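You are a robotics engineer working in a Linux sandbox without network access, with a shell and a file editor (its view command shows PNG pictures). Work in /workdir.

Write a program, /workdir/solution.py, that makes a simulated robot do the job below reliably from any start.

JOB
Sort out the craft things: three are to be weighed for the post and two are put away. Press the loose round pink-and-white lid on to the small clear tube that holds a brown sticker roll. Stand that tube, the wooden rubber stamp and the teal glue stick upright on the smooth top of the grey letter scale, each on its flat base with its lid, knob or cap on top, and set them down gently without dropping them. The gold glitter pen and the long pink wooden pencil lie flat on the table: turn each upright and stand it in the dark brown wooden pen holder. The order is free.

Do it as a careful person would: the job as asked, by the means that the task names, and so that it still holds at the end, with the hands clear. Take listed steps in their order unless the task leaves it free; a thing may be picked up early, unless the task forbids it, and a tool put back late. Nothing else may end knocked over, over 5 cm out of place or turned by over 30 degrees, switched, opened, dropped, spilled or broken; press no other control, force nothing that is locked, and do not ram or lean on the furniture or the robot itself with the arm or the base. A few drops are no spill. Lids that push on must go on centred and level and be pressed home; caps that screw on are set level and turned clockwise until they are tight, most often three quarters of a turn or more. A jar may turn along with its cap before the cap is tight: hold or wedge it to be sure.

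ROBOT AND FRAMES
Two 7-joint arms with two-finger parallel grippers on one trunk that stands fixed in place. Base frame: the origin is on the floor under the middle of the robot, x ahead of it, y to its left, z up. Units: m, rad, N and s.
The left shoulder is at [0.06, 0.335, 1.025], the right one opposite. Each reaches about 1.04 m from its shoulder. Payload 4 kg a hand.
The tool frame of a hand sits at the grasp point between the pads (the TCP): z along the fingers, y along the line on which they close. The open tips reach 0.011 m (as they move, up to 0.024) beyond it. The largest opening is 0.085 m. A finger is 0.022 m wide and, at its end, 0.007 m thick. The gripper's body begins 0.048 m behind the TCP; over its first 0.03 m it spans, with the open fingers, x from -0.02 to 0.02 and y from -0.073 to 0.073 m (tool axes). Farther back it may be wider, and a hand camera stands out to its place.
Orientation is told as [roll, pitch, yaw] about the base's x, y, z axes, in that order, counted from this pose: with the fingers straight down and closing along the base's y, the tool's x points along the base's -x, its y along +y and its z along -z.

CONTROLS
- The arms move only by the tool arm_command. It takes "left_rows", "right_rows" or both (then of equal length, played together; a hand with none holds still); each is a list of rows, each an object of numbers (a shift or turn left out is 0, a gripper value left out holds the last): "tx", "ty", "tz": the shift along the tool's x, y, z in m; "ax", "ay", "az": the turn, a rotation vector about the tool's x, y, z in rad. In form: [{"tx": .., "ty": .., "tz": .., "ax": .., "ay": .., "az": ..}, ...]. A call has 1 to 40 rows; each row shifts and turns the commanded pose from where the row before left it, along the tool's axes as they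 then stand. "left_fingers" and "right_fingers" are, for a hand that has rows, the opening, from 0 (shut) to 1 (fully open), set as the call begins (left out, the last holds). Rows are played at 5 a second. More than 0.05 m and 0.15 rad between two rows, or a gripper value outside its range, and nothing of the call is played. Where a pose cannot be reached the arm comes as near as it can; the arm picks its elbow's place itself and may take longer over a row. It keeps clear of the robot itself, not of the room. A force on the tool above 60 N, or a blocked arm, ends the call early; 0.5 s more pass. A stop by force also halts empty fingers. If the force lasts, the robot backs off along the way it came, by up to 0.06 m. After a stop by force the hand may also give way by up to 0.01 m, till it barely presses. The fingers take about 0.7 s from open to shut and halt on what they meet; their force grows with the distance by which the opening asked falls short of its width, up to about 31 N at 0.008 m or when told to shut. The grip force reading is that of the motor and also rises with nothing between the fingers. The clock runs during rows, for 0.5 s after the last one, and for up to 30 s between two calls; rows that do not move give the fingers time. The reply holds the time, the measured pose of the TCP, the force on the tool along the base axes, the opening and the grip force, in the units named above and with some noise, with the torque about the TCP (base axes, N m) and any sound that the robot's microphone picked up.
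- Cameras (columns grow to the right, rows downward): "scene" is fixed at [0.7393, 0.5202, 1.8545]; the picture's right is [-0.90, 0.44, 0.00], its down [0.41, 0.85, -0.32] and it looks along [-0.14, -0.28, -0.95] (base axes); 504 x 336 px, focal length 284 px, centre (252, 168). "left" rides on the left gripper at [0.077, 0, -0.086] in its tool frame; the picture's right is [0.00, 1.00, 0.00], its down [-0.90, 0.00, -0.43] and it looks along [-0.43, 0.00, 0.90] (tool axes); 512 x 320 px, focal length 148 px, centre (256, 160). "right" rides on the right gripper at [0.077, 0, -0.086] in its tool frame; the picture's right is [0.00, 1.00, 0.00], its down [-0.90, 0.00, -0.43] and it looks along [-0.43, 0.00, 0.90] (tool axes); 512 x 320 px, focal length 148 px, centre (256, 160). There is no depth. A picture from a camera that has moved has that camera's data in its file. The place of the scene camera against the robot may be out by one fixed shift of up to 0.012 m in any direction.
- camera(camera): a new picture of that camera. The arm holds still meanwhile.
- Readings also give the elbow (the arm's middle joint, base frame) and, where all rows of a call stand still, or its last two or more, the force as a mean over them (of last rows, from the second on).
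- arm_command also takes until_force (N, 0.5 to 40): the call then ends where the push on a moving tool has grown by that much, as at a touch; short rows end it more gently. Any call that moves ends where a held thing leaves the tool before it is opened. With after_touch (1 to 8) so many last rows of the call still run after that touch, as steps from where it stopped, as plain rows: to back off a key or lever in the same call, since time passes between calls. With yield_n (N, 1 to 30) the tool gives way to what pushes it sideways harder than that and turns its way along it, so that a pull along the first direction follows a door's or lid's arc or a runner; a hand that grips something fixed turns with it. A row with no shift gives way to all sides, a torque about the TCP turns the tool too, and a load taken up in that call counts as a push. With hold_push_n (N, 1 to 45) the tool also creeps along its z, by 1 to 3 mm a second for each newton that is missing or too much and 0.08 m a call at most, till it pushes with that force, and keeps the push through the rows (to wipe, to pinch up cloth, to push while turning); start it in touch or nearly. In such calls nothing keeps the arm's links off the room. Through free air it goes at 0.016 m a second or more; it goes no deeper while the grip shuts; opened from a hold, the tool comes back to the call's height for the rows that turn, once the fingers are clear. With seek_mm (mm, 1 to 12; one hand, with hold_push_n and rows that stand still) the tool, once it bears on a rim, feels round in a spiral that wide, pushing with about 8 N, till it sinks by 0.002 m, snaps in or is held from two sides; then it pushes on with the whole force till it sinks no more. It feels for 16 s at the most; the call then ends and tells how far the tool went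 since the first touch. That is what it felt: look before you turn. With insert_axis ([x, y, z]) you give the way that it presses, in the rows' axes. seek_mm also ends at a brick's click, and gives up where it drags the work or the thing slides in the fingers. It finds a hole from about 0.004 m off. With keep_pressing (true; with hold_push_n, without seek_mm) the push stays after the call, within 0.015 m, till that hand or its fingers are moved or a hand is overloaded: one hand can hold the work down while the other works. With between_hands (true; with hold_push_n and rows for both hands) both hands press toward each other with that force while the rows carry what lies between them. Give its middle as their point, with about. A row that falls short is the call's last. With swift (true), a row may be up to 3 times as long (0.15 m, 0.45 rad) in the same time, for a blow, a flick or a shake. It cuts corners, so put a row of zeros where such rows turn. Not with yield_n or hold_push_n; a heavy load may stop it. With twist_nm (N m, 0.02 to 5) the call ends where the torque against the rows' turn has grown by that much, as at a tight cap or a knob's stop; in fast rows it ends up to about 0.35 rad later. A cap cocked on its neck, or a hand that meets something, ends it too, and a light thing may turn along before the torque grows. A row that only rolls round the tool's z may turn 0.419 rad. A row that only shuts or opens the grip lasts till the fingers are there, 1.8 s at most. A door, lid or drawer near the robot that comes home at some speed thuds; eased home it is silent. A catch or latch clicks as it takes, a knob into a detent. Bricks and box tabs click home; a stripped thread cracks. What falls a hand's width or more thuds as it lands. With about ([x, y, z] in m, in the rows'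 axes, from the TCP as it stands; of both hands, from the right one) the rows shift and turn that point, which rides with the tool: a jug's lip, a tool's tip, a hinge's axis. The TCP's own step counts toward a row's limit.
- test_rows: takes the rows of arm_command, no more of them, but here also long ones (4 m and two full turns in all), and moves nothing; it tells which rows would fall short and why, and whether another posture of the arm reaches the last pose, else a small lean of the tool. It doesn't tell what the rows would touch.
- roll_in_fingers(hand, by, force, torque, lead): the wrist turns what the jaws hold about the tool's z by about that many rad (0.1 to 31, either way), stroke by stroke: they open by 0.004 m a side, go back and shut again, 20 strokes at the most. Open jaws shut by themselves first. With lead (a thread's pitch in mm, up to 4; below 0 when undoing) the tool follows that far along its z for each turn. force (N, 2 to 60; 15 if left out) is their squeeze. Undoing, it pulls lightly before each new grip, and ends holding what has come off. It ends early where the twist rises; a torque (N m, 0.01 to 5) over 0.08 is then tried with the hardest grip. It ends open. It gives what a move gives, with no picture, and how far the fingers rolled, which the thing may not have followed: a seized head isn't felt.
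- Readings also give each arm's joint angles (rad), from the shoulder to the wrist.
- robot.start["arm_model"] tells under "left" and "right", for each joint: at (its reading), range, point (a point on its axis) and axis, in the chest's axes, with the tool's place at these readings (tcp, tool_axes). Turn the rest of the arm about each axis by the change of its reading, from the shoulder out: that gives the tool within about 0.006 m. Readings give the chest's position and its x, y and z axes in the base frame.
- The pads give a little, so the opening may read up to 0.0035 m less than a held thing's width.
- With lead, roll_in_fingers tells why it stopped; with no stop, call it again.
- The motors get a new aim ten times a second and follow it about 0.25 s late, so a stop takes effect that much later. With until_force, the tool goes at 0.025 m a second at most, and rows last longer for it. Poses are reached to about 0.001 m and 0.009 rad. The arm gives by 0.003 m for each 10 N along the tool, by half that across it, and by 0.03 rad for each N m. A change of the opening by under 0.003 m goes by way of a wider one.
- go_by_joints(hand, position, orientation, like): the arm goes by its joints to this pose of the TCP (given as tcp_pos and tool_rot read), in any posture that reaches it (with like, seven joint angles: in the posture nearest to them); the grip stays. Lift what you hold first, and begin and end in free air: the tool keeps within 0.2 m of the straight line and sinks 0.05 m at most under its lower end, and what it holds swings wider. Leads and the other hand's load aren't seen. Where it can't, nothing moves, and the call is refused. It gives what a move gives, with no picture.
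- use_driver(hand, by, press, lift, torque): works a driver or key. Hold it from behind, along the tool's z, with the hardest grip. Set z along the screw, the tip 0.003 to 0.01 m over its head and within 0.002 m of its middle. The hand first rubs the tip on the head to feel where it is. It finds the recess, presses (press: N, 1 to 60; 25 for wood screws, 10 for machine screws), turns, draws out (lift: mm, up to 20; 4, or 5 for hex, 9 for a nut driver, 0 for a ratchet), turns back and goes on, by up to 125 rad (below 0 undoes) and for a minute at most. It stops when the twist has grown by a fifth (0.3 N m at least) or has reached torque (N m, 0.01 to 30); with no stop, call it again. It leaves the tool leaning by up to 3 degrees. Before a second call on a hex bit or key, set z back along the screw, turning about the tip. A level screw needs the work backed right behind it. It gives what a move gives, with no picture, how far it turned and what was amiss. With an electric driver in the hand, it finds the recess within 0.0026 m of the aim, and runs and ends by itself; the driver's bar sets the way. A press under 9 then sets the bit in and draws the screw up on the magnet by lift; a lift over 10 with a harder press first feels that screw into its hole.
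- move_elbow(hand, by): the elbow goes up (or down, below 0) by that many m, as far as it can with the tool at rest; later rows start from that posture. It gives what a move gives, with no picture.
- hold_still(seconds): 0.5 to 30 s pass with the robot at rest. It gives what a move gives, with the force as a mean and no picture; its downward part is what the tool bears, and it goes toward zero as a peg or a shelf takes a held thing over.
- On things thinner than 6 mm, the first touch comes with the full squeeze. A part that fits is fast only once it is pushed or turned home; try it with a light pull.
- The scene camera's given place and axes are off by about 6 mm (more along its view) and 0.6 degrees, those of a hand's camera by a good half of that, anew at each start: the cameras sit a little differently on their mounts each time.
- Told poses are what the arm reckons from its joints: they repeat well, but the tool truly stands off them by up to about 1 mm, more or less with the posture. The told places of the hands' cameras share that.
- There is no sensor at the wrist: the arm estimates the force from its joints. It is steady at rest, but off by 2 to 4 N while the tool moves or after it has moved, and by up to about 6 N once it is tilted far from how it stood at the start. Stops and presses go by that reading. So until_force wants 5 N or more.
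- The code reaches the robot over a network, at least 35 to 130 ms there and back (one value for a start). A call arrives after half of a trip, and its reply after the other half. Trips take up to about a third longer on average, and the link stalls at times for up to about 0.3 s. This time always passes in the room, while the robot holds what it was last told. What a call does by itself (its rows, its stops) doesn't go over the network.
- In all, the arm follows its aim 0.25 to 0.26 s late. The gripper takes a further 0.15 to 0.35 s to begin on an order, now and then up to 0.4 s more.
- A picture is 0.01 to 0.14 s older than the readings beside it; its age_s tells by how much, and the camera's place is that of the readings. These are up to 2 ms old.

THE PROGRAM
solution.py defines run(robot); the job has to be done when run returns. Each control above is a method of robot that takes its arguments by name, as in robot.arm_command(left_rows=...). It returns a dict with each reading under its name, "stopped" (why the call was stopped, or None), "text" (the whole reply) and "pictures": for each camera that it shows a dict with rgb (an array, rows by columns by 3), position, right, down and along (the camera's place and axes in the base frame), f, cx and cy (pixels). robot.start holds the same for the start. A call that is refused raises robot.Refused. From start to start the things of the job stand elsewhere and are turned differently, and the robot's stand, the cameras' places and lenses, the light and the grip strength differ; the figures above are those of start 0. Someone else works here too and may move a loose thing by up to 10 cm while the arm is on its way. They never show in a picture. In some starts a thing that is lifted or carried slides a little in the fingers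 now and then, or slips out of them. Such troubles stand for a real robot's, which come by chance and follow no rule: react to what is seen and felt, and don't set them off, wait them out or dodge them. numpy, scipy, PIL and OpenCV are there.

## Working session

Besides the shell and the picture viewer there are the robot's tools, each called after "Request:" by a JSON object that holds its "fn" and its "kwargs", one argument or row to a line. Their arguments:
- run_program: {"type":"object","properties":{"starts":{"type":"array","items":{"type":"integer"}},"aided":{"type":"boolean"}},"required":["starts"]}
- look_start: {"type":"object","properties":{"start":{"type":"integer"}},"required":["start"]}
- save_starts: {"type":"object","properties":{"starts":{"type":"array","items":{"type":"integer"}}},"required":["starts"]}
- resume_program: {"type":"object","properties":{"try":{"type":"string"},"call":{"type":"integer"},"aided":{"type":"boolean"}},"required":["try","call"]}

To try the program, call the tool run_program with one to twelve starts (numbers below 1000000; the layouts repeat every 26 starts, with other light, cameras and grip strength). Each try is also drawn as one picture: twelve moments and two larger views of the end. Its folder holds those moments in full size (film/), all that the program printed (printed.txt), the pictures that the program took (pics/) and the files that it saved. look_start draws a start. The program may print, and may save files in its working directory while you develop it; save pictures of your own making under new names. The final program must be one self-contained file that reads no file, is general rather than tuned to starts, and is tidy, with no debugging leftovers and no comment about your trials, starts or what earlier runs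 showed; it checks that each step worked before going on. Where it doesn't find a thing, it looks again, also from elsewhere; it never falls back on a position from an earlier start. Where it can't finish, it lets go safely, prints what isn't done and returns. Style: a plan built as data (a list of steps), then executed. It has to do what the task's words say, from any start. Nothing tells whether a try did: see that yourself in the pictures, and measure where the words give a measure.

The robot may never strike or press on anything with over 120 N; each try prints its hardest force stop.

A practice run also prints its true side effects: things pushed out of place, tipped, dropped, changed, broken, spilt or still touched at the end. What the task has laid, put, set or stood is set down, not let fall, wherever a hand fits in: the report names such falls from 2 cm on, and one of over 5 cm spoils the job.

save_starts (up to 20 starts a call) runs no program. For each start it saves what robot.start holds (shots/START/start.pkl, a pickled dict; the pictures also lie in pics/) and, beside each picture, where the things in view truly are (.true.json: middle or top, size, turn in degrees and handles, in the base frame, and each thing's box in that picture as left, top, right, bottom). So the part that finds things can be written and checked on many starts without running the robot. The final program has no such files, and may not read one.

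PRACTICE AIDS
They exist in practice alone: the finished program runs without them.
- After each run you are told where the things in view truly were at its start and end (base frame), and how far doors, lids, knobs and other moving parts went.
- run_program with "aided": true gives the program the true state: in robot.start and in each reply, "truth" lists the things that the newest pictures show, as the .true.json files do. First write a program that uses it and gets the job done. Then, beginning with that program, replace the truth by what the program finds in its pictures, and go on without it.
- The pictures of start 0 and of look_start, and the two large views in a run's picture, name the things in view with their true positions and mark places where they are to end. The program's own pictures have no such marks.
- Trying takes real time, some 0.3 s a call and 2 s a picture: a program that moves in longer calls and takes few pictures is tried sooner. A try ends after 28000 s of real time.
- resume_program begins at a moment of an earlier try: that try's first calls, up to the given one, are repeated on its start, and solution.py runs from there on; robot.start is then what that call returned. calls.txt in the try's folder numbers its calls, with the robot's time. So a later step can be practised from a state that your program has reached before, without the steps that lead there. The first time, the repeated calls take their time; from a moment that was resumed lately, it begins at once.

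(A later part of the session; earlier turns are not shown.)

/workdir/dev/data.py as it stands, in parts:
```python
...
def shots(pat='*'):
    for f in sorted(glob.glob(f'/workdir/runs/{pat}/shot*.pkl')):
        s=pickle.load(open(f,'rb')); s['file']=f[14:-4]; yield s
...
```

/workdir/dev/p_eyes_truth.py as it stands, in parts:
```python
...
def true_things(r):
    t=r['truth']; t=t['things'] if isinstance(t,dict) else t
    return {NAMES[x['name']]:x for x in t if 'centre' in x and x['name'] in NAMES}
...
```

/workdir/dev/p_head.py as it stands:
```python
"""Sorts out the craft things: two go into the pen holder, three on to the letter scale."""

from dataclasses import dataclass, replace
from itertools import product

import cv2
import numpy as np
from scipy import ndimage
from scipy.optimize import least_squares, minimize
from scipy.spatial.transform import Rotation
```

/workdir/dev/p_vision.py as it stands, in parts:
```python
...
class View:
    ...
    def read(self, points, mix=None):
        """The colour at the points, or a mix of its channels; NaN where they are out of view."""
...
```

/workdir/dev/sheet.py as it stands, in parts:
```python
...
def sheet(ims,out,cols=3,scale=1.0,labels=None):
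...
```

```bash
cd /workdir/dev; cat p_things.py p_job.py p_eyes_truth.py
```

```text
# ---------------------------------------------------------------- things

TABLE = 0.75
SCALE_TOP = TABLE + 0.018
HOLDER_RIM, HOLDER_FLOOR = TABLE + 0.079, TABLE + 0.003
TUBE_HEIGHT, LID_HEIGHT = 0.052, 0.007
PAN_AHEAD = 0.018                           # of the scale's middle, away from the display
RODS = {"glitter pen": (0.147, 0.011), "pencil": (0.194, 0.007)}      # length, thickness

# Upright things: the width and the height over their foot at which they are gripped.
GRIPS = {"lid": (0.034, 0.0035), "tube": (0.033, 0.032), "stamp": (0.028, 0.06), "glue stick": (0.024, 0.066)}

# Room that a thing takes, as blocks: middle (x, y), half sizes (x, y), rounding, height.
BLOCKS = {
    "scale": [(0, 0, 0.1, 0.075, 0.01, 0.018)],
    "holder": [(0, 0, 0.019, 0.039, 0, 0.079)],
    "pens in holder": [(0.019, -0.018, 0.014, 0.018, 0.004, 0.155)],
    "tube": [(0, 0, 0, 0, 0.017, 0.059)],
    "lid": [(0, 0, 0, 0, 0.017, 0.007)],
    "stamp": [(0, 0, 0.031, 0.015, 0, 0.022), (0, 0, 0, 0, 0.015, 0.078)],
    "glue stick": [(0, 0, 0, 0, 0.0125, 0.097)],
    "glitter pen": [(0, 0, 0.068, 0, 0.006, 0.012)],
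    "pencil": [(0, 0, 0.094, 0, 0.004, 0.008)],
}


@dataclass
class Thing:
    """Where a thing is: the middle of its foot, and the heading of its own x axis."""
    name: str
    place: np.ndarray
    yaw: float = 0.0
    blocks: list = None

    def point(self, x, y, z=0.0):
        return self.place + turn(self.yaw * UP) @ [x, y, z]

    def distance(self, points):
        local = (points - self.place) @ turn(self.yaw * UP)
        least = np.full(len(points), np.inf)
        for x, y, half_x, half_y, rounding, height in self.blocks or BLOCKS[self.name]:
            aside = np.linalg.norm(np.maximum(np.abs(local[:, :2] - [x, y]) - [half_x, half_y], 0), axis=1)
            least = np.minimum(least, np.hypot(np.maximum(aside - rounding, 0), np.maximum(local[:, 2] - height, 0)))
        return least

    def balls(self):
        """Balls (x, y, z, radius) in the base frame that fill the thing."""
        balls = []
        for x, y, half_x, half_y, rounding, height in self.blocks or BLOCKS[self.name]:
            radius = half_y + rounding
            length = max(half_x - half_y, 0)
            for along in np.linspace(-length, length, int(length / 0.008) + 1):
                for z in np.linspace(min(radius, height / 2), max(height - radius, height / 2), int(height / 0.02) + 1):
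                    balls.append([*self.point(x + along, y, z), radius])
        return np.array(balls)


# ---------------------------------------------------------------- the job

SAFE_HEIGHT = 0.90          # a TCP this high passes over all that stands on the table or the scale
LIFT = 0.03                 # upright things are carried this far over the table


class Job:
    """What is known of the things, and the skills that the plan is made of."""

    def __init__(self, robot):
        self.robot = robot
        self.arms = {side: Arm(robot, side) for side in ("left", "right")}
        self.eyes = Eyes(robot)
        self.eyes.arms = self.arms
        self.things = {}
        self.load = None        # balls in the tool frame that fill what is being carried

    # ------------------------------------------------------------ getting about

    def others(self, *names):
        return [thing for name, thing in self.things.items() if name not in names]

    def body(self, gap):
        return hand_balls(gap) if self.load is None else np.vstack([hand_balls(gap), self.load])

    def take_arm(self, side):
        """The arm of this side, with the other one out of its way."""
        self.park(self.arms["left" if side == "right" else "right"])
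        return self.arms[side]

    def park(self, arm):
        place = np.array([0.36, np.copysign(0.52, arm.shoulder[1]), 1.02])
        if np.linalg.norm(arm.place - place) > 0.02:
            self.travel(arm, (place, attitude(arm.outward(place))), gap=FULL_GAP)

    def travel(self, arm, goal, *skip, floor=SAFE_HEIGHT, gap=None, step=0.04, via=()):
        """Goes to the goal by the lowest way that keeps clear of the things."""
        body, things = self.body(max(arm.gap, gap or 0)), self.others(*skip)
        wanted = min(0.015, clearance([arm.pose], body, things), clearance([goal], body, things)) - 0.002
        routes = []
        for height in np.arange(floor, 1.12, 0.02):
            stops = [(at_height(place, max(place[2], height)), axes) for place, axes in (arm.pose, *via, goal)]
            route = stops[int(arm.place[2] > height - 0.003):] + [goal] * int(goal[0][2] < height)
            routes.append((clearance(arm.path(route, 0.015, 0.1), body, things), route))
            if routes[-1][0] >= wanted:
                break
        arm.move(*max(routes, key=lambda item: item[0])[1], step=step, gap=gap)

    def best_pose(self, arm, choices, gap, *skip, rise=0.03):
        """Of (cost, place, axes, ...) choices, the cheapest that is in reach and has room."""
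        body, things = self.body(gap), self.others(*skip)
        rated = []
        for choice in choices:
            cost, place, axes = choice[:3]
            if min(arm.spare_reach(place, axes), arm.spare_reach(place + rise * UP, axes)) >= 0:
                room = clearance([(place + z * UP, axes) for z in (0, 0.015, 0.035, 0.07)], body, things)
                rated.append((cost + 150 * max(0.012 - room, 0) + 20 * (room < 0.001), choice))
        if not rated:
            raise Setback(f"the {arm.side} arm does not reach there")
        return min(rated, key=lambda item: item[0])[1][1:]

    # ------------------------------------------------------------ looking

    def survey(self):
        """Finds all things roughly, in the scene camera's picture."""
        for arm in self.arms.values():
            self.park(arm)
        self.things.update(self.eyes.survey())

    def hover_over(self, arm, point, lowest=1.01):
        """Puts the hand's camera straight over the point, as low as there is room."""
        choices = []
        for height, offset in product(np.arange(lowest, 1.2, 0.02), (0, -0.4, 0.4)):
            axes = attitude(arm.outward(point) + offset, CAMERA_LEAN)
            place = arm.within_reach(at_height(point, height) - axes @ CAMERA_AT, axes)
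            place -= 0.006 * bearing(arm.outward(place))
            choices.append((10 * height + abs(offset), place, axes))
        self.travel(arm, self.best_pose(arm, choices, FULL_GAP, rise=0), gap=FULL_GAP)

    def locate(self, arm, name):
        """Finds a thing with the hand's camera straight over it."""
        for _ in range(3):
            expected = self.things[name].place
            self.hover_over(arm, expected)
            found = self.eyes.find(arm.side, name, expected, 0.14)
            if found is None:
                raise Setback(f"the {name} is not where it was seen")
            self.things[name] = found
            if np.linalg.norm((found.place - expected)[:2]) < 0.035:
                return found
        raise Setback(f"the {name} keeps moving")

    # ------------------------------------------------------------ picking up

    def upright_grips(self, arm, thing):
        width, height = GRIPS[thing.name]
        flat = height < 0.01
        for offset, lean in product(np.linspace(-1.5, 1.5, 11), (0.1, 0.2, 0.3, 0.45) if flat else (0.3, 0.45, 0.65)):
            axes = attitude(arm.outward(thing.place) + offset, lean)
            if flat:
                place = thing.place + (tip_depth(axes, width) + 0.001) * UP
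                place[:2] -= 0.016 * axes[:2, 2]
            else:
                place = thing.point(0, 0, height) - 0.006 * axes[:, 2]
            yield 0.5 * abs(offset) + 3 * abs(lean - (0.1 if flat else 0.45)), place, axes

    def rod_grips(self, arm, thing):
        length, width = RODS[thing.name]
        ends = (np.pi,) if thing.name == "glitter pen" else (0, np.pi)      # the pen's button stays on top
        insets = (0.04, 0.05) if thing.name == "glitter pen" else (0.035, 0.05)
        for end, lean, roll, inset in product(ends, np.linspace(-0.3, 0.3, 7), np.linspace(-0.3, 0.3, 7), insets):
            axes = attitude(thing.yaw + end, -lean, roll)
            point = thing.place + (length / 2 - inset) * bearing(thing.yaw + end) + width / 2 * UP
            height = TABLE + tip_depth(axes, width + 0.006) + 0.0005
            place = point + axes[:, 2] * (height - point[2]) / axes[2, 2]
            yield 0.3 * abs(arm.twist(place, axes)) + max(3 * lean, -8 * lean) + 6 * abs(roll) + 20 * inset, place, axes

    def pick(self, arm, name):
        """Grips the thing, having looked at it from close by; gives it as it was gripped."""
        width = RODS[name][1] if name in RODS else GRIPS[name][0]
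        grips = self.rod_grips if name in RODS else self.upright_grips
        opening = width + 0.022
        thing = self.locate(arm, name)
        place, axes = self.best_pose(arm, grips(arm, thing), opening, name)
        rise = 0.03 if name in RODS or name == "lid" else 0.06
        self.travel(arm, (arm.within_reach(place + rise * UP, axes), axes), gap=opening)
        close = self.eyes.find(arm.side, name, thing.place, 0.02, thing)
        if close is None:
            raise Setback(f"the {name} is no longer under the hand")
        self.things[name] = close
        swivel = turn(wrap(2 * (close.yaw - thing.yaw)) / 2 * UP) if name in RODS else np.eye(3)
        place, axes = close.place + swivel @ (place - thing.place), swivel @ axes
        arm.move((place + rise / 2 * UP, axes), (place + 0.004 * UP, axes), step=0.015, within=0.0015)
        arm.move((place, axes), within=0.001)
        if abs(arm.grip(0) - width) > 0.005:
            raise Setback(f"the fingers did not close on the {name}")
        self.held_gap = arm.gap
        balls = close.balls()
        self.load = np.c_[(balls[:, :3] - arm.place) @ arm.axes, balls[:, 3]]
        self.eyes.note(arm, name, "gripped")
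        return close

    def check_grip(self, arm, name):
        self.eyes.note(arm, name, "check")
        if arm.gap < self.held_gap - 0.004:
            self.load = None
            raise Setback(f"the {name} slipped out of the fingers")

    def let_go(self, arm, by):
        arm.grip(arm.gap + by)
        self.load = None

    # ------------------------------------------------------------ skills

    def stow(self, name, slot):
        """Turns a pen or pencil upright and stands it in the holder."""
        holder = self.locate(self.take_arm("right"), "holder")
        self.things["pens in holder"] = replace(holder, name="pens in holder")
        arm = self.take_arm("left" if self.things[name].place[1] > 0 else "right")
        rod = self.pick(arm, name)
        length, width = RODS[name]
        place, axes = arm.pose
        down = bearing(rod.yaw) * -np.sign(bearing(rod.yaw) @ axes[:, 0])
        tip = (rod.place + width / 2 * UP + length / 2 * down - place) @ axes * [1, 0, 1]
        pitch = np.arcsin(down @ axes[:, 2])
        arm.move((arm.within_reach(place + 0.03 * UP, axes), axes), step=0.01)
        self.check_grip(arm, name)

        tilt = turn(0.12 * bearing(holder.yaw + np.pi / 2))
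        way = tilt @ -UP
        mouth = holder.point(0.001, slot, HOLDER_RIM - TABLE)
        foot = mouth + way * (HOLDER_FLOOR - HOLDER_RIM) / way[2]
        choices = []
        for offset in np.linspace(-0.9, 0.9, 13):
            axes = tilt @ attitude(holder.yaw + offset, np.pi / 2 - pitch)
            choices.append((abs(offset) + 2 * abs(arm.twist(foot, axes)), foot - axes @ tip, axes))
        load, self.load = self.load, None
        place, axes = self.best_pose(arm, choices, width + 0.01, name, rise=0.1)
        self.load = load
        above = mouth - 0.025 * way - axes @ tip
        ahead = bearing(heading_of(axes[:, 2]))
        turning = arm.place + np.clip(0.62 - arm.place[0], 0, 0.1) * bearing(0)
        via = [(at_height(turning, SAFE_HEIGHT), attitude(arm.outward(turning), -pitch)),
               (at_height(above - 0.05 * ahead, above[2]), attitude(arm.outward(above), 1.4 - pitch))]
        self.travel(arm, (above - 0.03 * ahead, axes), name, via=via, step=0.03)
        self.check_grip(arm, name)
        arm.move((above, axes), step=0.015, within=0.001)
        self.eyes.note(arm, name, "above")
        arm.touch(place - 0.003 * way, axes, step=0.004)
        print("   short by", round((place - arm.place) @ way, 4), arm.reading["stopped"] is not None, arm.force)
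        self.check_grip(arm, name)
        if (place - arm.place) @ way > 0.025:
            raise Setback(f"the {name} did not go into the holder")
        self.let_go(arm, 0.01)
        self.things[name] = Thing(name, holder.place, holder.yaw, [(0.012 + length / 12, slot, length / 12, 0.004, 0.005, length)])
        arm.move((arm.place - 0.04 * ahead, axes), step=0.015)
        self.eyes.note(arm, name, "released")
        arm.move((at_height(arm.place, 1.0), attitude(arm.outward(arm.place), 1.4 - pitch)))

    def close_tube(self):
        """Presses the lid on to the tube."""
        arm = self.take_arm("right")
        tube = self.locate(arm, "tube")
        axes = attitude(arm.outward(tube.place), 0.1)
        self.travel(arm, (tube.point(0, 0, TUBE_HEIGHT + 0.04), axes), gap=0.056)
        self.eyes.find(arm.side, "tube", tube.place, 0.02, tube)
        lid = self.pick(arm, "lid")
        place, axes = arm.pose
        held = (lid.place - place) @ axes * [1, 0, 1]
        arm.move((place + 0.02 * UP, axes), step=0.01)
        self.check_grip(arm, "lid")
        seat = tube.point(0, 0, TUBE_HEIGHT) - axes @ held
        self.travel(arm, (seat + 0.02 * UP, axes), "lid", floor=seat[2] + 0.02, step=0.03)
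        self.check_grip(arm, "lid")
        arm.move((seat + 0.005 * UP, axes), step=0.01, within=0.0006)
        arm.touch(seat - 0.012 * UP, axes, force=18, step=0.001)
        print("   press", arm.sounds, arm.place - seat)
        snapped = "snap" in arm.sounds
        self.eyes.note(arm, "lid", "pressed")
        if not snapped:
            raise Setback("the lid did not snap on")
        self.let_go(arm, 0.02)
        del self.things["lid"]
        arm.move((arm.place + 0.03 * UP, axes))

    def weigh(self, name, spot):
        """Stands an upright thing on the scale's pan."""
        arm = self.take_arm("left" if self.things[name].place[1] > self.things["scale"].place[1] else "right")
        scale = self.locate(arm, "scale")
        thing = self.pick(arm, name)
        place, axes = arm.pose
        held = (thing.place - place) @ axes * [1, 0, 1]
        arm.move((place + LIFT * UP, axes), step=0.01)
        self.check_grip(arm, name)
        foot = scale.point(PAN_AHEAD + spot[0], spot[1], SCALE_TOP - TABLE)
        choices = []
        for offset in np.linspace(-1.2, 1.2, 9):
            turned = turn((arm.outward(foot) + offset - swing_and_yaw(axes)[1]) * UP) @ axes
            choices.append((abs(offset), foot - turned @ held, turned))
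        goal, turned = self.best_pose(arm, choices, arm.gap + 0.02, name, "scale")
        self.travel(arm, (goal + 0.012 * UP, turned), name, "scale", floor=place[2] + LIFT, step=0.025)
        self.check_grip(arm, name)
        touched = arm.touch(goal - 0.008 * UP, turned, force=5, step=0.0015)
        print("   touched", touched, arm.place - goal)
        self.check_grip(arm, name)
        self.let_go(arm, 0.02)
        self.things[name] = replace(thing, place=foot, yaw=thing.yaw + heading_of((turned @ axes.T)[:, 0]))
        arm.move((arm.place + 0.06 * UP, turned), step=0.015)
        self.eyes.note(arm, name, "released")

    def recover(self):
        for arm in self.arms.values():
            self.load = None
            if arm.gap < 0.08:
                arm.grip(arm.gap + 0.02)
                arm.shift(0.05 * UP)
        self.survey()


PLAN = [
    ("stand the glitter pen in the holder", Job.stow, ("glitter pen", 0.026)),
    ("stand the pencil in the holder", Job.stow, ("pencil", 0.013)),
    ("press the lid on to the tube", Job.close_tube, ()),
    ("stand the tube on the scale", Job.weigh, ("tube", (0.0, -0.042))),
    ("stand the stamp on the scale", Job.weigh, ("stamp", (0.028, 0.022))),
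    ("stand the glue stick on the scale", Job.weigh, ("glue stick", (-0.038, 0.03))),
]


def run(robot):
    import sys
    sys.stdout = open("out.txt", "w", buffering=1)
    job = Job(robot)
    job.survey()
    for words, skill, arguments in PLAN:
        for _ in range(3):
            try:
                print(words)
                skill(job, *arguments)
                break
            except Setback as setback:
                print(f"{words}: {setback}")
                job.recover()
    job.survey()
import pickle
NAMES={'sticker tube':'tube','sticker tube lid':'lid','rubber stamp':'stamp','glue stick':'glue stick','glitter pen':'glitter pen','pencil':'pencil','letter scale':'scale','pen holder':'holder'}
def true_things(r):
    t=r['truth']; t=t['things'] if isinstance(t,dict) else t
    return {NAMES[x['name']]:x for x in t if 'centre' in x and x['name'] in NAMES}
def as_thing(n,x):
    return Thing(n,np.array([*x['centre'][:2],x['foot_top_z'][0]])-(0.005*bearing(np.radians(x['yaw'])) if n=='glitter pen' else 0),np.radians(x['yaw']+(90 if n in('scale','holder') else 0)))
class Eyes:
    def __init__(s,robot): s.robot=robot; s.log=[]; s.known={}; s.n=0; s.known.update(true_things(robot.start))
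    def shot(s,cam,tag,name=None):
        r=s.robot.camera(camera=cam); t=true_things(r)
        for n in t:
            if n in s.known and tag in('find','close','survey') and np.linalg.norm(np.subtract(t[n]['centre'],s.known[n]['centre']))>0.008: print('   MOVED',n,s.known[n]['centre'],t[n]['centre'],t[n]['tilt'],'seen at',tag,name)
        s.known.update(t)
        pickle.dump(dict(cam=cam,tag=tag,name=name,pic=r['pictures'][cam],reading={k:v for k,v in s.arms[cam].reading.items() if k not in('pictures','text','truth')} if cam!='scene' else None,truth=dict(s.known),seen=list(t)),open(f'shot{s.n:03d}.pkl','wb')); s.n+=1
        return t
    def survey(s):
        s.shot('scene','survey')
        return {n:as_thing(n,x) for n,x in s.known.items() if not (n in RODS and x['centre'][2]>0.8 ) and not (n=='lid' and x['centre'][2]>0.79)}
    def find(s,cam,name,near,radius,like=None):
        s.shot(cam,'find' if like is None else 'close',name); t=as_thing(name,s.known[name])
        return t if np.linalg.norm((t.place-near)[:2])<radius else None
    def note(s,arm,name,tag):
        t=s.shot(arm.side,tag,name); x=t.get(name)
        if x:
            v=((np.array(x['centre'])-arm.place)@arm.axes*1000).round(1)
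            if tag=='gripped': s.v=v
            odd='ODD' if tag!='released' and np.linalg.norm(v-s.v)>2.8 else ''
            open('notes.txt','a').write(' '.join(map(str,(odd,name,tag,arm.reading['time_s'],'gap',arm.gap,'in tool',v,x['centre'],'tilt',x['tilt'],'yaw',x['yaw'],arm.sounds,'j',arm.reading[arm.side+'_joint angles'][3:])))+'\n')
        else: print('   ',tag,arm.reading['time_s'],'gap',arm.gap,'unseen',arm.sounds)
```

```bash
cd /workdir/dev; cat p_vision.py vlib.py data.py t1.py sheet.py tab.py
```

```text
# ---------------------------------------------------------------- pictures

BRIGHT, RED = (1 / 3, 1 / 3, 1 / 3), (1.0, 0.0, 0.0)     # mixes of the colour channels
TEAL, WOOD, BROWN = (-1.0, 0.6, 0.4), (1.4, 0.0, -0.6), (2.0, -0.7, -0.7)
MOUNT = np.array([[0.0, 1.0, 0.0], [-np.cos(CAMERA_LEAN), 0.0, -np.sin(CAMERA_LEAN)],
                  [-np.sin(CAMERA_LEAN), 0.0, np.cos(CAMERA_LEAN)]])    # a hand camera's axes on the tool


def grid(xs, ys, z):
    x, y = np.meshgrid(xs, ys, indexing="ij")
    return np.c_[x.ravel(), y.ravel(), np.full(x.size, z)]


def mean_seen(values, least=0.5):
    """The mean over the last axis of what is in view; zero where too little is."""
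    seen = np.isfinite(values)
    return np.where(seen, values, 0).sum(-1) / np.maximum(seen.sum(-1), 1) * (seen.mean(-1) >= least)


def between(value, low, high, soft):
    """One within the bounds, falling to zero at this distance outside them."""
    return np.clip(1 + np.minimum(value - low, high - value) / soft, 0, 1)


class View:
    """A picture that is read at points of the room. Colours are logarithms, the table's being zero."""

    def __init__(self, picture, shift=(0, 0, 0), gap=None):
        self.axes = np.array([picture[key] for key in ("right", "down", "along")], float)
        self.origin = np.array(picture["position"]) + np.array(shift) @ self.axes
        self.focal, self.centre = picture["f"], np.array([picture["cx"], picture["cy"]]) - 0.5
        lens = np.array([[self.focal, 0, self.centre[0]], [0, self.focal, self.centre[1]], [0, 0, 1]])
        self.projection = lens @ self.axes @ np.c_[np.eye(3), -self.origin]
        self.colour = np.log(np.asarray(picture["rgb"], np.float32) + 10)
        if gap is not None:
            self.hide_hand(gap, np.array(shift))
        spots = self.read(grid(np.arange(0.56, 0.79, 0.008), np.arange(-0.55, 0.7, 0.008), TABLE))
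        spots = spots[np.isfinite(spots[:, 0])]
        if len(spots) > 20:
            darker = spots[np.argsort(spots.sum(1))][len(spots) // 6:len(spots) * 3 // 5]
            self.colour -= np.median(darker - darker.mean(1, keepdims=True), axis=0) + darker.mean()

    def hide_hand(self, gap, shift):
        tip, half = tip_reach(gap), gap / 2
        parts = [[(x, y, z) for x in (-0.03, 0.032) for y in (-0.04, 0.04) for z in (-0.062, -0.08)]]
        for side in (-1, 1):
            parts.append([(x, side * (half + y), tip - back) for x in (-0.012, 0.012)
                          for y, back in ((-0.001, -0.001), (0.009, -0.001), (-0.001, 0.04), (0.018, 0.04))])
            parts.append([(x, side * y, z) for x in (-0.02, 0.02) for y, z in (
                (half + 0.003, tip - 0.036), (half + 0.034, tip - 0.04), (0.066, -0.07), (0.006, -0.076))])
        mask = np.zeros(self.colour.shape[:2], np.uint8)
        for part in parts:
            local = (np.array(part) - CAMERA_AT) @ MOUNT.T - shift
            corners = self.centre + self.focal * local[:, :2] / np.maximum(local[:, 2:], 0.01)
            cv2.fillConvexPoly(mask, cv2.convexHull(np.round(corners).astype(np.int32)), 1)
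        self.colour[cv2.dilate(mask, np.ones((3, 3))) > 0] = np.nan

    def pixel_size(self, point):
        return abs((point - self.origin) @ self.axes[2]) / self.focal

    def read(self, points, mix=None):
        """The colour at the points, or a mix of its channels; NaN where they are out of view."""
        count = points.size // 3
        padded = np.zeros((count // 1024 + 1, 1024, 3), np.float32)
        padded.reshape(-1, 3)[:count] = points.reshape(-1, 3)
        pixels = cv2.perspectiveTransform(padded, self.projection)
        values = cv2.remap(self.colour, pixels, None, cv2.INTER_LINEAR, borderValue=(np.nan,) * 3)
        values = values.reshape(-1, 3)[:count]
        return values.reshape(points.shape) if mix is None else (values @ np.float32(mix)).reshape(points.shape[:-1])

    def edges(self, points, normals, mix, reach):
        """How far along each normal the mix falls most steeply, and how steeply."""
        steps = np.linspace(-reach, reach, 25)
        width = 0.7 * self.pixel_size(points.mean(0))
        line = points[:, None] + steps[:, None] * normals[:, None]
        inner, outer = (np.exp(self.read(line + way * width * normals[:, None], mix)) for way in (-1, 1))
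        fall = np.nan_to_num(inner - outer)
        strength = fall.max(1)
        near = np.abs(steps - steps[fall.argmax(1)][:, None]) <= 2 * width
        weight = np.maximum(fall - 0.5 * strength[:, None], 0) * near + 1e-9
        return weight @ steps / weight.sum(1), strength * np.isfinite(inner - outer).all(1)


# ---------------------------------------------------------------- what things look like

def circle(radius, z, count=16, sign=1):
    """An outline: rows of a point and its outward normal."""
    normals = np.array([bearing(angle) for angle in np.arange(count) * 2 * np.pi / count])
    return np.c_[radius * normals + z * UP, sign * normals]


def sides(half_x, half_y, z, counts, corner=0.0, sign=1):
    """The outline of a rectangle, with so many points on its sides along x and along y."""
    rows = []
    for way in (-1, 1):
        rows += [(x, way * half_y, z, 0, sign * way, 0) for x in np.linspace(corner - half_x, half_x - corner, counts[0])]
        rows += [(way * half_x, y, z, sign * way, 0, 0) for y in np.linspace(corner - half_y, half_y - corner, counts[1])]
    return np.array(rows)


@dataclass
class Look:
    """A thing as seen from above: an outline within which a mix of colours is higher, and its tint."""
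    outline: np.ndarray
    mix: tuple
    contrast: float
    inside: float           # how far within the outline its colour is read
    patch: np.ndarray       # points at which the tint is read
    tint: tuple             # bounds on brightness, red over green, green over blue
    yaws: tuple = (0.0,)
    room: float = 0.04      # at this distance there is mostly bare table


def half_turn(count):
    return tuple(np.arange(count) * np.pi / count)


LOOKS = {
    "scale": Look(sides(0.11, 0.085, 0.018, (9, 7), 0.025), BRIGHT, 0.4, 0.008,
                  grid(np.linspace(-0.05, 0.09, 4), np.linspace(-0.06, 0.06, 4), 0.018),
                  ((0.3, 3), (-0.15, 0.15), (-0.15, 0.15)), tuple(np.linspace(-0.8, 0.8, 21)), 0.15),
    "holder": Look(np.r_[sides(0.019, 0.039, 0.079, (4, 9), 0.004), sides(0.016, 0.036, 0.079, (4, 9), 0.004, -1)],
                   BROWN, 0.2, 0.0015, sides(0.0175, 0.0375, 0.079, (3, 7), 0.004)[:, :3],
                   ((-0.3, 1.2), (0.1, 0.6), (0.03, 0.5)), tuple(np.linspace(-0.8, 0.8, 13)), 0.07),
    "tube": Look(np.r_[circle(0.0138, 0.05), circle(0.0082, 0.05, 8, -1)], BRIGHT, 0.35, 0.0028,
                 circle(0.011, 0.05, 8)[:, :3], ((0.5, 3), (-0.1, 0.06), (-0.1, 0.1))),
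    "lid": Look(circle(0.0158, 0.007), RED, 0.7, 0.004, np.r_[circle(0.004, 0.007, 4), circle(0.01, 0.007, 10)][:, :3],
                ((0.6, 3), (0.08, 0.35), (0.03, 0.25))),
    "stamp": Look(np.r_[sides(0.031, 0.015, 0.02, (8, 4), 0.003)], WOOD, 0.5, 0.004,
                  np.r_[circle(0.008, 0.064, 6)[:, :3], grid((-0.025, -0.02, 0.02, 0.025), (-0.008, 0.008), 0.02)],
                  ((0.4, 3), (0.12, 0.45), (0.22, 0.7)), half_turn(18), 0.055),
    "glue stick": Look(circle(0.012, 0.088), TEAL, 0.3, 0.004, circle(0.005, 0.09, 6)[:, :3],
                       ((0.2, 3), (-1.5, -0.3), (-0.2, 0.25))),
    "glitter pen": Look(sides(0.055, 0.005, 0.006, (14, 0)), RED, 0.4, 0.004, grid(np.linspace(-0.05, 0.05, 14), [0], 0.008),
                        ((0.4, 3), (0.08, 0.33), (0.22, 0.7)), half_turn(60)),
    "pencil": Look(sides(0.088, 0.0036, 0.004, (20, 0)), RED, 0.4, 0.0036, grid(np.linspace(-0.07, 0.07, 14), [0], 0.006),
                   ((0.3, 3), (0.3, 0.8), (0.05, 0.35)), half_turn(90)),
}


def placed(places, yaw, points):
    """Points of a thing, for each of several places of it."""
    return places[:, None] + points @ turn(yaw * UP).T


def tint_of(view, look, places, yaw):
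    red, green, blue = mean_seen(np.moveaxis(view.read(placed(places, yaw, look.patch)), -1, 0), 0.4)
    return (red + green + blue) / 3, red - green, green - blue


def tint_match(view, look, places, yaw):
    return np.prod([between(value, *bounds, soft) for value, bounds, soft
                    in zip(tint_of(view, look, places, yaw), look.tint, (0.4, 0.1, 0.12))], axis=0)


def outline_match(view, look, places, yaw):
    """The share of the outline that shows at each of the places."""
    points, normals = look.outline[:, :3], look.outline[:, 3:]
    outside = max(0.003, 1.5 * view.pixel_size(places.mean(0)))
    step = (view.read(placed(places, yaw, points - look.inside * normals), look.mix)
            - view.read(placed(places, yaw, points + outside * normals), look.mix))
    return mean_seen(np.clip(step / look.contrast, -0.5, 1) + 0.02 * step)


def on_bare_table(view, look, places):
    around = view.read(placed(places, 0, circle(look.room, 0, 20)[:, :3]))
    red, green, blue = np.moveaxis(around, -1, 0)
    bare = (green < 0.6) & (np.abs(red - green) < 0.12) & (np.abs(green - blue) < 0.12)
    return np.clip(mean_seen(np.where(np.isfinite(red), bare, np.nan), 0.25) / 0.35, 0, 1)


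def candidates(view, name, places, yaws=None, count=4):
    """The best separate matches among the places, as (score, place, yaw)."""
    look = LOOKS[name]
    core = look.patch[np.linalg.norm(look.patch[:, :2], axis=1).argsort()[:2]]
    if name in RODS:
        core = core * UP
    if name != "holder":
        places = places[mean_seen(view.read(placed(places, 0, core), look.mix)) > 0.2]
    places = places[on_bare_table(view, look, places) > 0.4] if len(places) else places
    if not len(places):
        return []
    calm = on_bare_table(view, look, places)
    scores, turned = np.zeros(len(places)), np.zeros(len(places))
    for yaw in look.yaws if yaws is None else yaws:
        match = calm * tint_match(view, look, places, yaw)
        rows = np.flatnonzero(match > 0.3)
        if len(rows):
            match = outline_match(view, look, places[rows], yaw) * (0.5 + 0.5 * match[rows])
            better = match > scores[rows]
            scores[rows[better]], turned[rows[better]] = match[better], yaw
    found = []
    while len(found) < count and scores.max() > 0.1:
        best = scores.argmax()
        found.append((scores[best], places[best], turned[best]))
        scores = scores * (np.linalg.norm(places - places[best], axis=1) > 0.7 * look.room)
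    return found
import sys; sys.path.insert(0,'/workdir/dev')
from data import *
for f in ('p_head','p_motion','p_things','p_vision'): exec(compile(open(f'/workdir/dev/{f}.py').read(),f,'exec'))
def tpos(n,x):
    p=np.array([*x['centre'][:2],x['foot_top_z'][0]])
    return p-(0.005*bearing(np.radians(x['yaw'])) if n=='glitter pen' else 0), np.radians(x['yaw']+(90 if n in('scale','holder') else 0))
import pickle,glob,sys,numpy as np,cv2
sys.path.insert(0,'/workdir/dev')
from tab import things
from sheet import sheet
NAMES={'sticker tube':'tube','sticker tube lid':'lid','rubber stamp':'stamp','glue stick':'glue stick','glitter pen':'glitter pen','pencil':'pencil','letter scale':'scale','pen holder':'holder'}
def start(n):
    d=pickle.load(open(f'/workdir/shots/{n}/start.pkl','rb')); T={NAMES[k]:v for k,v in things(n).items() if k in NAMES}
    sc=np.array(T['scale']['centre'])
    T.setdefault('lid',dict(centre=[sc[0]+.07,sc[1]-.17,.753],yaw=-90,tilt=0,foot_top_z=[.75,.757]))
    T.setdefault('holder',dict(centre=[sc[0]+.05,sc[1]-.3,.789],yaw=-90,tilt=0,foot_top_z=[.75,.829]))
    return d,T
def shots(pat='*'):
    for f in sorted(glob.glob(f'/workdir/runs/{pat}/shot*.pkl')):
        s=pickle.load(open(f,'rb')); s['file']=f[14:-4]; yield s
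def rect(p,c,z,half,pitch):
    g=np.arange(half,-half,-pitch); X,Y=np.meshgrid(c[0]+g,c[1]+g,indexing='ij')
    P=np.stack([X,Y,X*0+z],-1)-p['position']; d=P@p['along']
    return cv2.remap(p['rgb'],(p['cx']+p['f']*(P@p['right'])/d-.5).astype('f4'),(p['cy']+p['f']*(P@p['down'])/d-.5).astype('f4'),cv2.INTER_CUBIC)
from vlib import *
import time,collections
P=grid(np.arange(0.42,0.93,0.003),np.arange(-0.72,0.8,0.003),TABLE)
res=collections.defaultdict(list); tm=collections.Counter()
for s in range(int(sys.argv[1]),int(sys.argv[2])):
    d,T=start(s); v=View(d['pictures']['scene'])
    for n in (sys.argv[3:] or LOOKS):
        t=time.time(); 
        c=candidates(v,n,P if n!='scale' else grid(np.arange(0.5,0.9,0.006),np.arange(-0.4,0.5,0.006),TABLE)); tm[n]+=time.time()-t
        p,y=tpos(n,T[n]); good=[x for x in c if np.linalg.norm(x[1]-p)<0.04]; bad=[x for x in c if np.linalg.norm(x[1]-p)>=(0.04 if n not in RODS else 0.1)]
        g=good[0][0] if good else 0; b=bad[0][0] if bad else 0
        ti=np.ravel(tint_of(v,LOOKS[n],good[0][1][None],good[0][2])) if good else [np.nan]*3
        res[n].append([g,b,*ti])
        if g<b+0.15: print(s,n,round(g,2),round(b,2),bad[0][1][:2].round(2) if bad else '',np.round(ti,2))
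for n,r in res.items():
    r=np.array(r); print(n,'t',round(tm[n]/len(r),2),'min',np.nanmin(r,0).round(2),'med',np.nanmedian(r,0).round(2),'max',np.nanmax(r,0).round(2))
import sys,pickle,numpy as np
from PIL import Image,ImageDraw
def sheet(ims,out,cols=3,scale=1.0,labels=None):
    w=int(max(i.shape[1] for i in ims)*scale);h=int(max(i.shape[0] for i in ims)*scale)
    rows=(len(ims)+cols-1)//cols
    W=Image.new('RGB',(w*cols,h*rows))
    for k,a in enumerate(ims):
        im=Image.fromarray(np.ascontiguousarray(a)).resize((int(a.shape[1]*scale),int(a.shape[0]*scale)),Image.BICUBIC)
        if labels: ImageDraw.Draw(im).text((3,3),str(labels[k]),fill=(255,255,0))
        W.paste(im,((k%cols)*w,(k//cols)*h))
    W.save(out)
import json,glob,pickle,sys
import numpy as np
def things(s):
    T={}
    for c in ['scene','left','right']:
        for t in json.load(open(f'/workdir/shots/{s}/pics/000_{c}.true.json'))['things']:
            k=t['name']+('_top' if 'top' in t else '')
            T.setdefault(k,t)
    return T
if __name__=='__main__':
  names=set()
  for s in range(26): names|=set(things(s))
  for n in sorted(names):
    print('==',n)
    for s in range(26):
        t=things(s).get(n)
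        if t: print(s,t.get('centre',t.get('top')),t.get('size'),t.get('yaw'),t.get('tilt'),t.get('foot_top_z'))
        else: print(s,'-')
```

```bash
cd /workdir/dev; export OMP_NUM_THREADS=1 OPENBLAS_NUM_THREADS=1; ls ../runs ../runs/008_start2 | head -80; cat > t2.py <<'E'
from data import *
S=list(shots('008_start2'))
for s in S: print(s['file'],s['cam'],s['tag'],s['name'])
F=[s for s in S if s['tag'] in('find','close','survey')]
sheet([s['pic']['rgb'] for s in F[:12]],'v.png',3,1.0,[f"{s['tag']} {s['name']}" for s in F[:12]])
E
python t2.py
```

```text
../runs:
003_start3
004_start3
005_start3
006_start1
007_start1
008_start0
008_start12
008_start16
008_start2
008_start4
008_start5

../runs/008_start2:
calls.txt
film
film.png
notes.txt
out.txt
pics
printed.txt
shot000.pkl
shot001.pkl
shot002.pkl
shot003.pkl
shot004.pkl
shot005.pkl
shot006.pkl
shot007.pkl
shot008.pkl
shot009.pkl
shot010.pkl
shot011.pkl
shot012.pkl
shot013.pkl
shot014.pkl
shot015.pkl
shot016.pkl
shot017.pkl
shot018.pkl
shot019.pkl
shot020.pkl
shot021.pkl
shot022.pkl
shot023.pkl
shot024.pkl
shot025.pkl
shot026.pkl
shot027.pkl
shot028.pkl
shot029.pkl
shot030.pkl
shot031.pkl
shot032.pkl
shot033.pkl
shot034.pkl
shot035.pkl
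shot036.pkl
shot037.pkl
shot038.pkl
shot039.pkl
shot040.pkl
shot041.pkl
shot042.pkl
shot043.pkl
shot044.pkl
shot045.pkl
shot046.pkl
shot047.pkl
shot048.pkl
shot049.pkl
shot050.pkl
shot051.pkl
solution.py
008_start2/shot000 scene survey None
008_start2/shot001 right find holder
008_start2/shot002 right find glitter pen
008_start2/shot003 right close glitter pen
008_start2/shot004 right gripped glitter pen
008_start2/shot005 right check glitter pen
008_start2/shot006 right check glitter pen
008_start2/shot007 right above glitter pen
008_start2/shot008 right check glitter pen
008_start2/shot009 right released glitter pen
008_start2/shot010 right find holder
008_start2/shot011 left find pencil
008_start2/shot012 left close pencil
008_start2/shot013 left gripped pencil
008_start2/shot014 left check pencil
008_start2/shot015 left check pencil
008_start2/shot016 left above pencil
008_start2/shot017 left check pencil
008_start2/shot018 left released pencil
008_start2/shot019 right find tube
008_start2/shot020 right close tube
008_start2/shot021 right find lid
008_start2/shot022 right close lid
008_start2/shot023 right gripped lid
008_start2/shot024 right check lid
008_start2/shot025 right check lid
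008_start2/shot026 right pressed lid
008_start2/shot027 right find scale
008_start2/shot028 right find tube
008_start2/shot029 right close tube
008_start2/shot030 right gripped tube
008_start2/shot031 right check tube
008_start2/shot032 right check tube
008_start2/shot033 right check tube
008_start2/shot034 right released tube
008_start2/shot035 left find scale
008_start2/shot036 left find stamp
008_start2/shot037 left close stamp
008_start2/shot038 left gripped stamp
008_start2/shot039 left check stamp
008_start2/shot040 left check stamp
008_start2/shot041 left check stamp
008_start2/shot042 left released stamp
008_start2/shot043 left find scale
008_start2/shot044 left find glue stick
008_start2/shot045 left close glue stick
008_start2/shot046 left gripped glue stick
008_start2/shot047 left check glue stick
008_start2/shot048 left check glue stick
008_start2/shot049 left check glue stick
008_start2/shot050 left released glue stick
008_start2/shot051 scene survey None
```

View /workdir/dev/v.png

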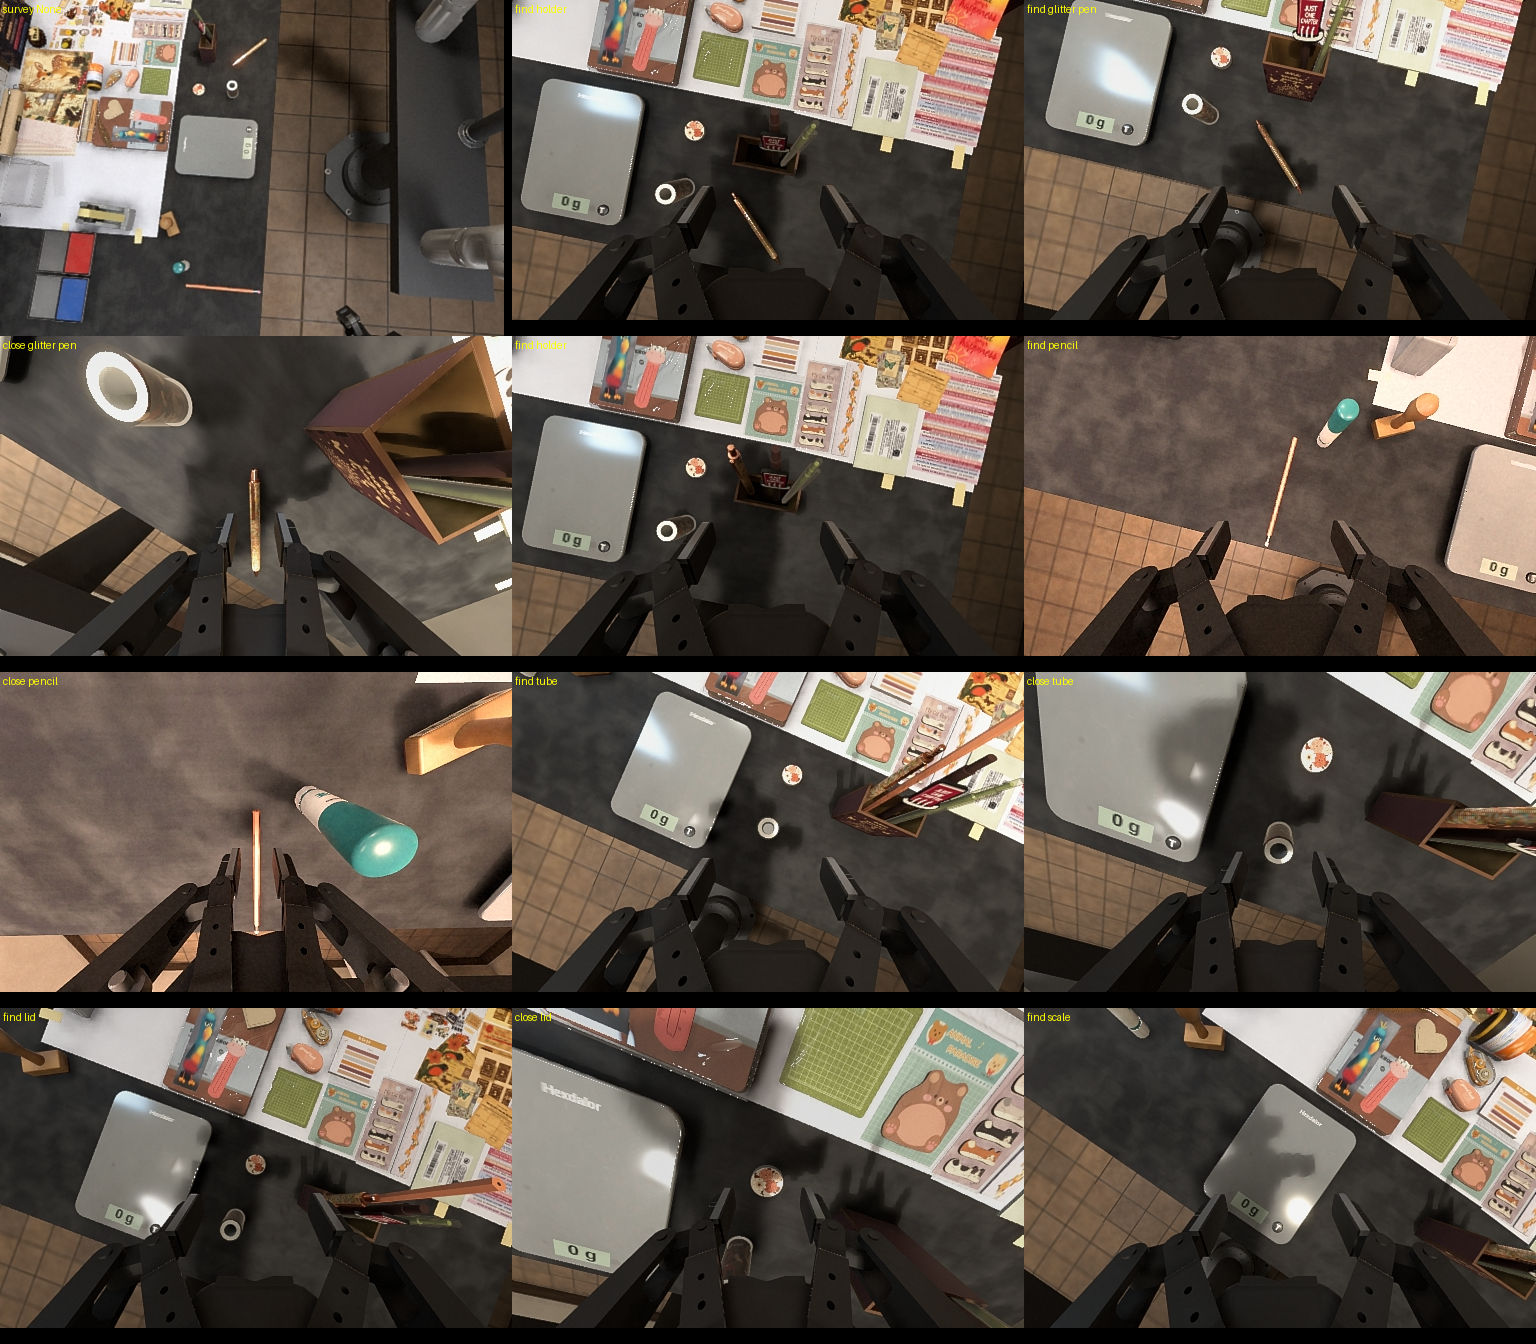

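```bash
cd /workdir/dev; python - <<'E'
s=open('p_eyes_truth.py').read()
s=s.replace("s.known.update(true_things(robot.start))","""s.known.update(true_things(robot.start)); sc=s.known['scale']['centre']; s.known.setdefault('lid',dict(centre=[sc[0]+.07,sc[1]-.17,.753],yaw=-90,tilt=0,foot_top_z=[.75,.757])); s.known.setdefault('holder',dict(centre=[sc[0]+.05,sc[1]-.3,.789],yaw=-90,tilt=0,foot_top_z=[.75,.829]))""")
open('p_eyes_truth.py','w').write(s)
E
cat p_head.py p_motion.py p_things.py p_eyes_truth.py p_job.py > ../solution.py; cd ..; python -c "import solution"
```

```text
(no output)
```

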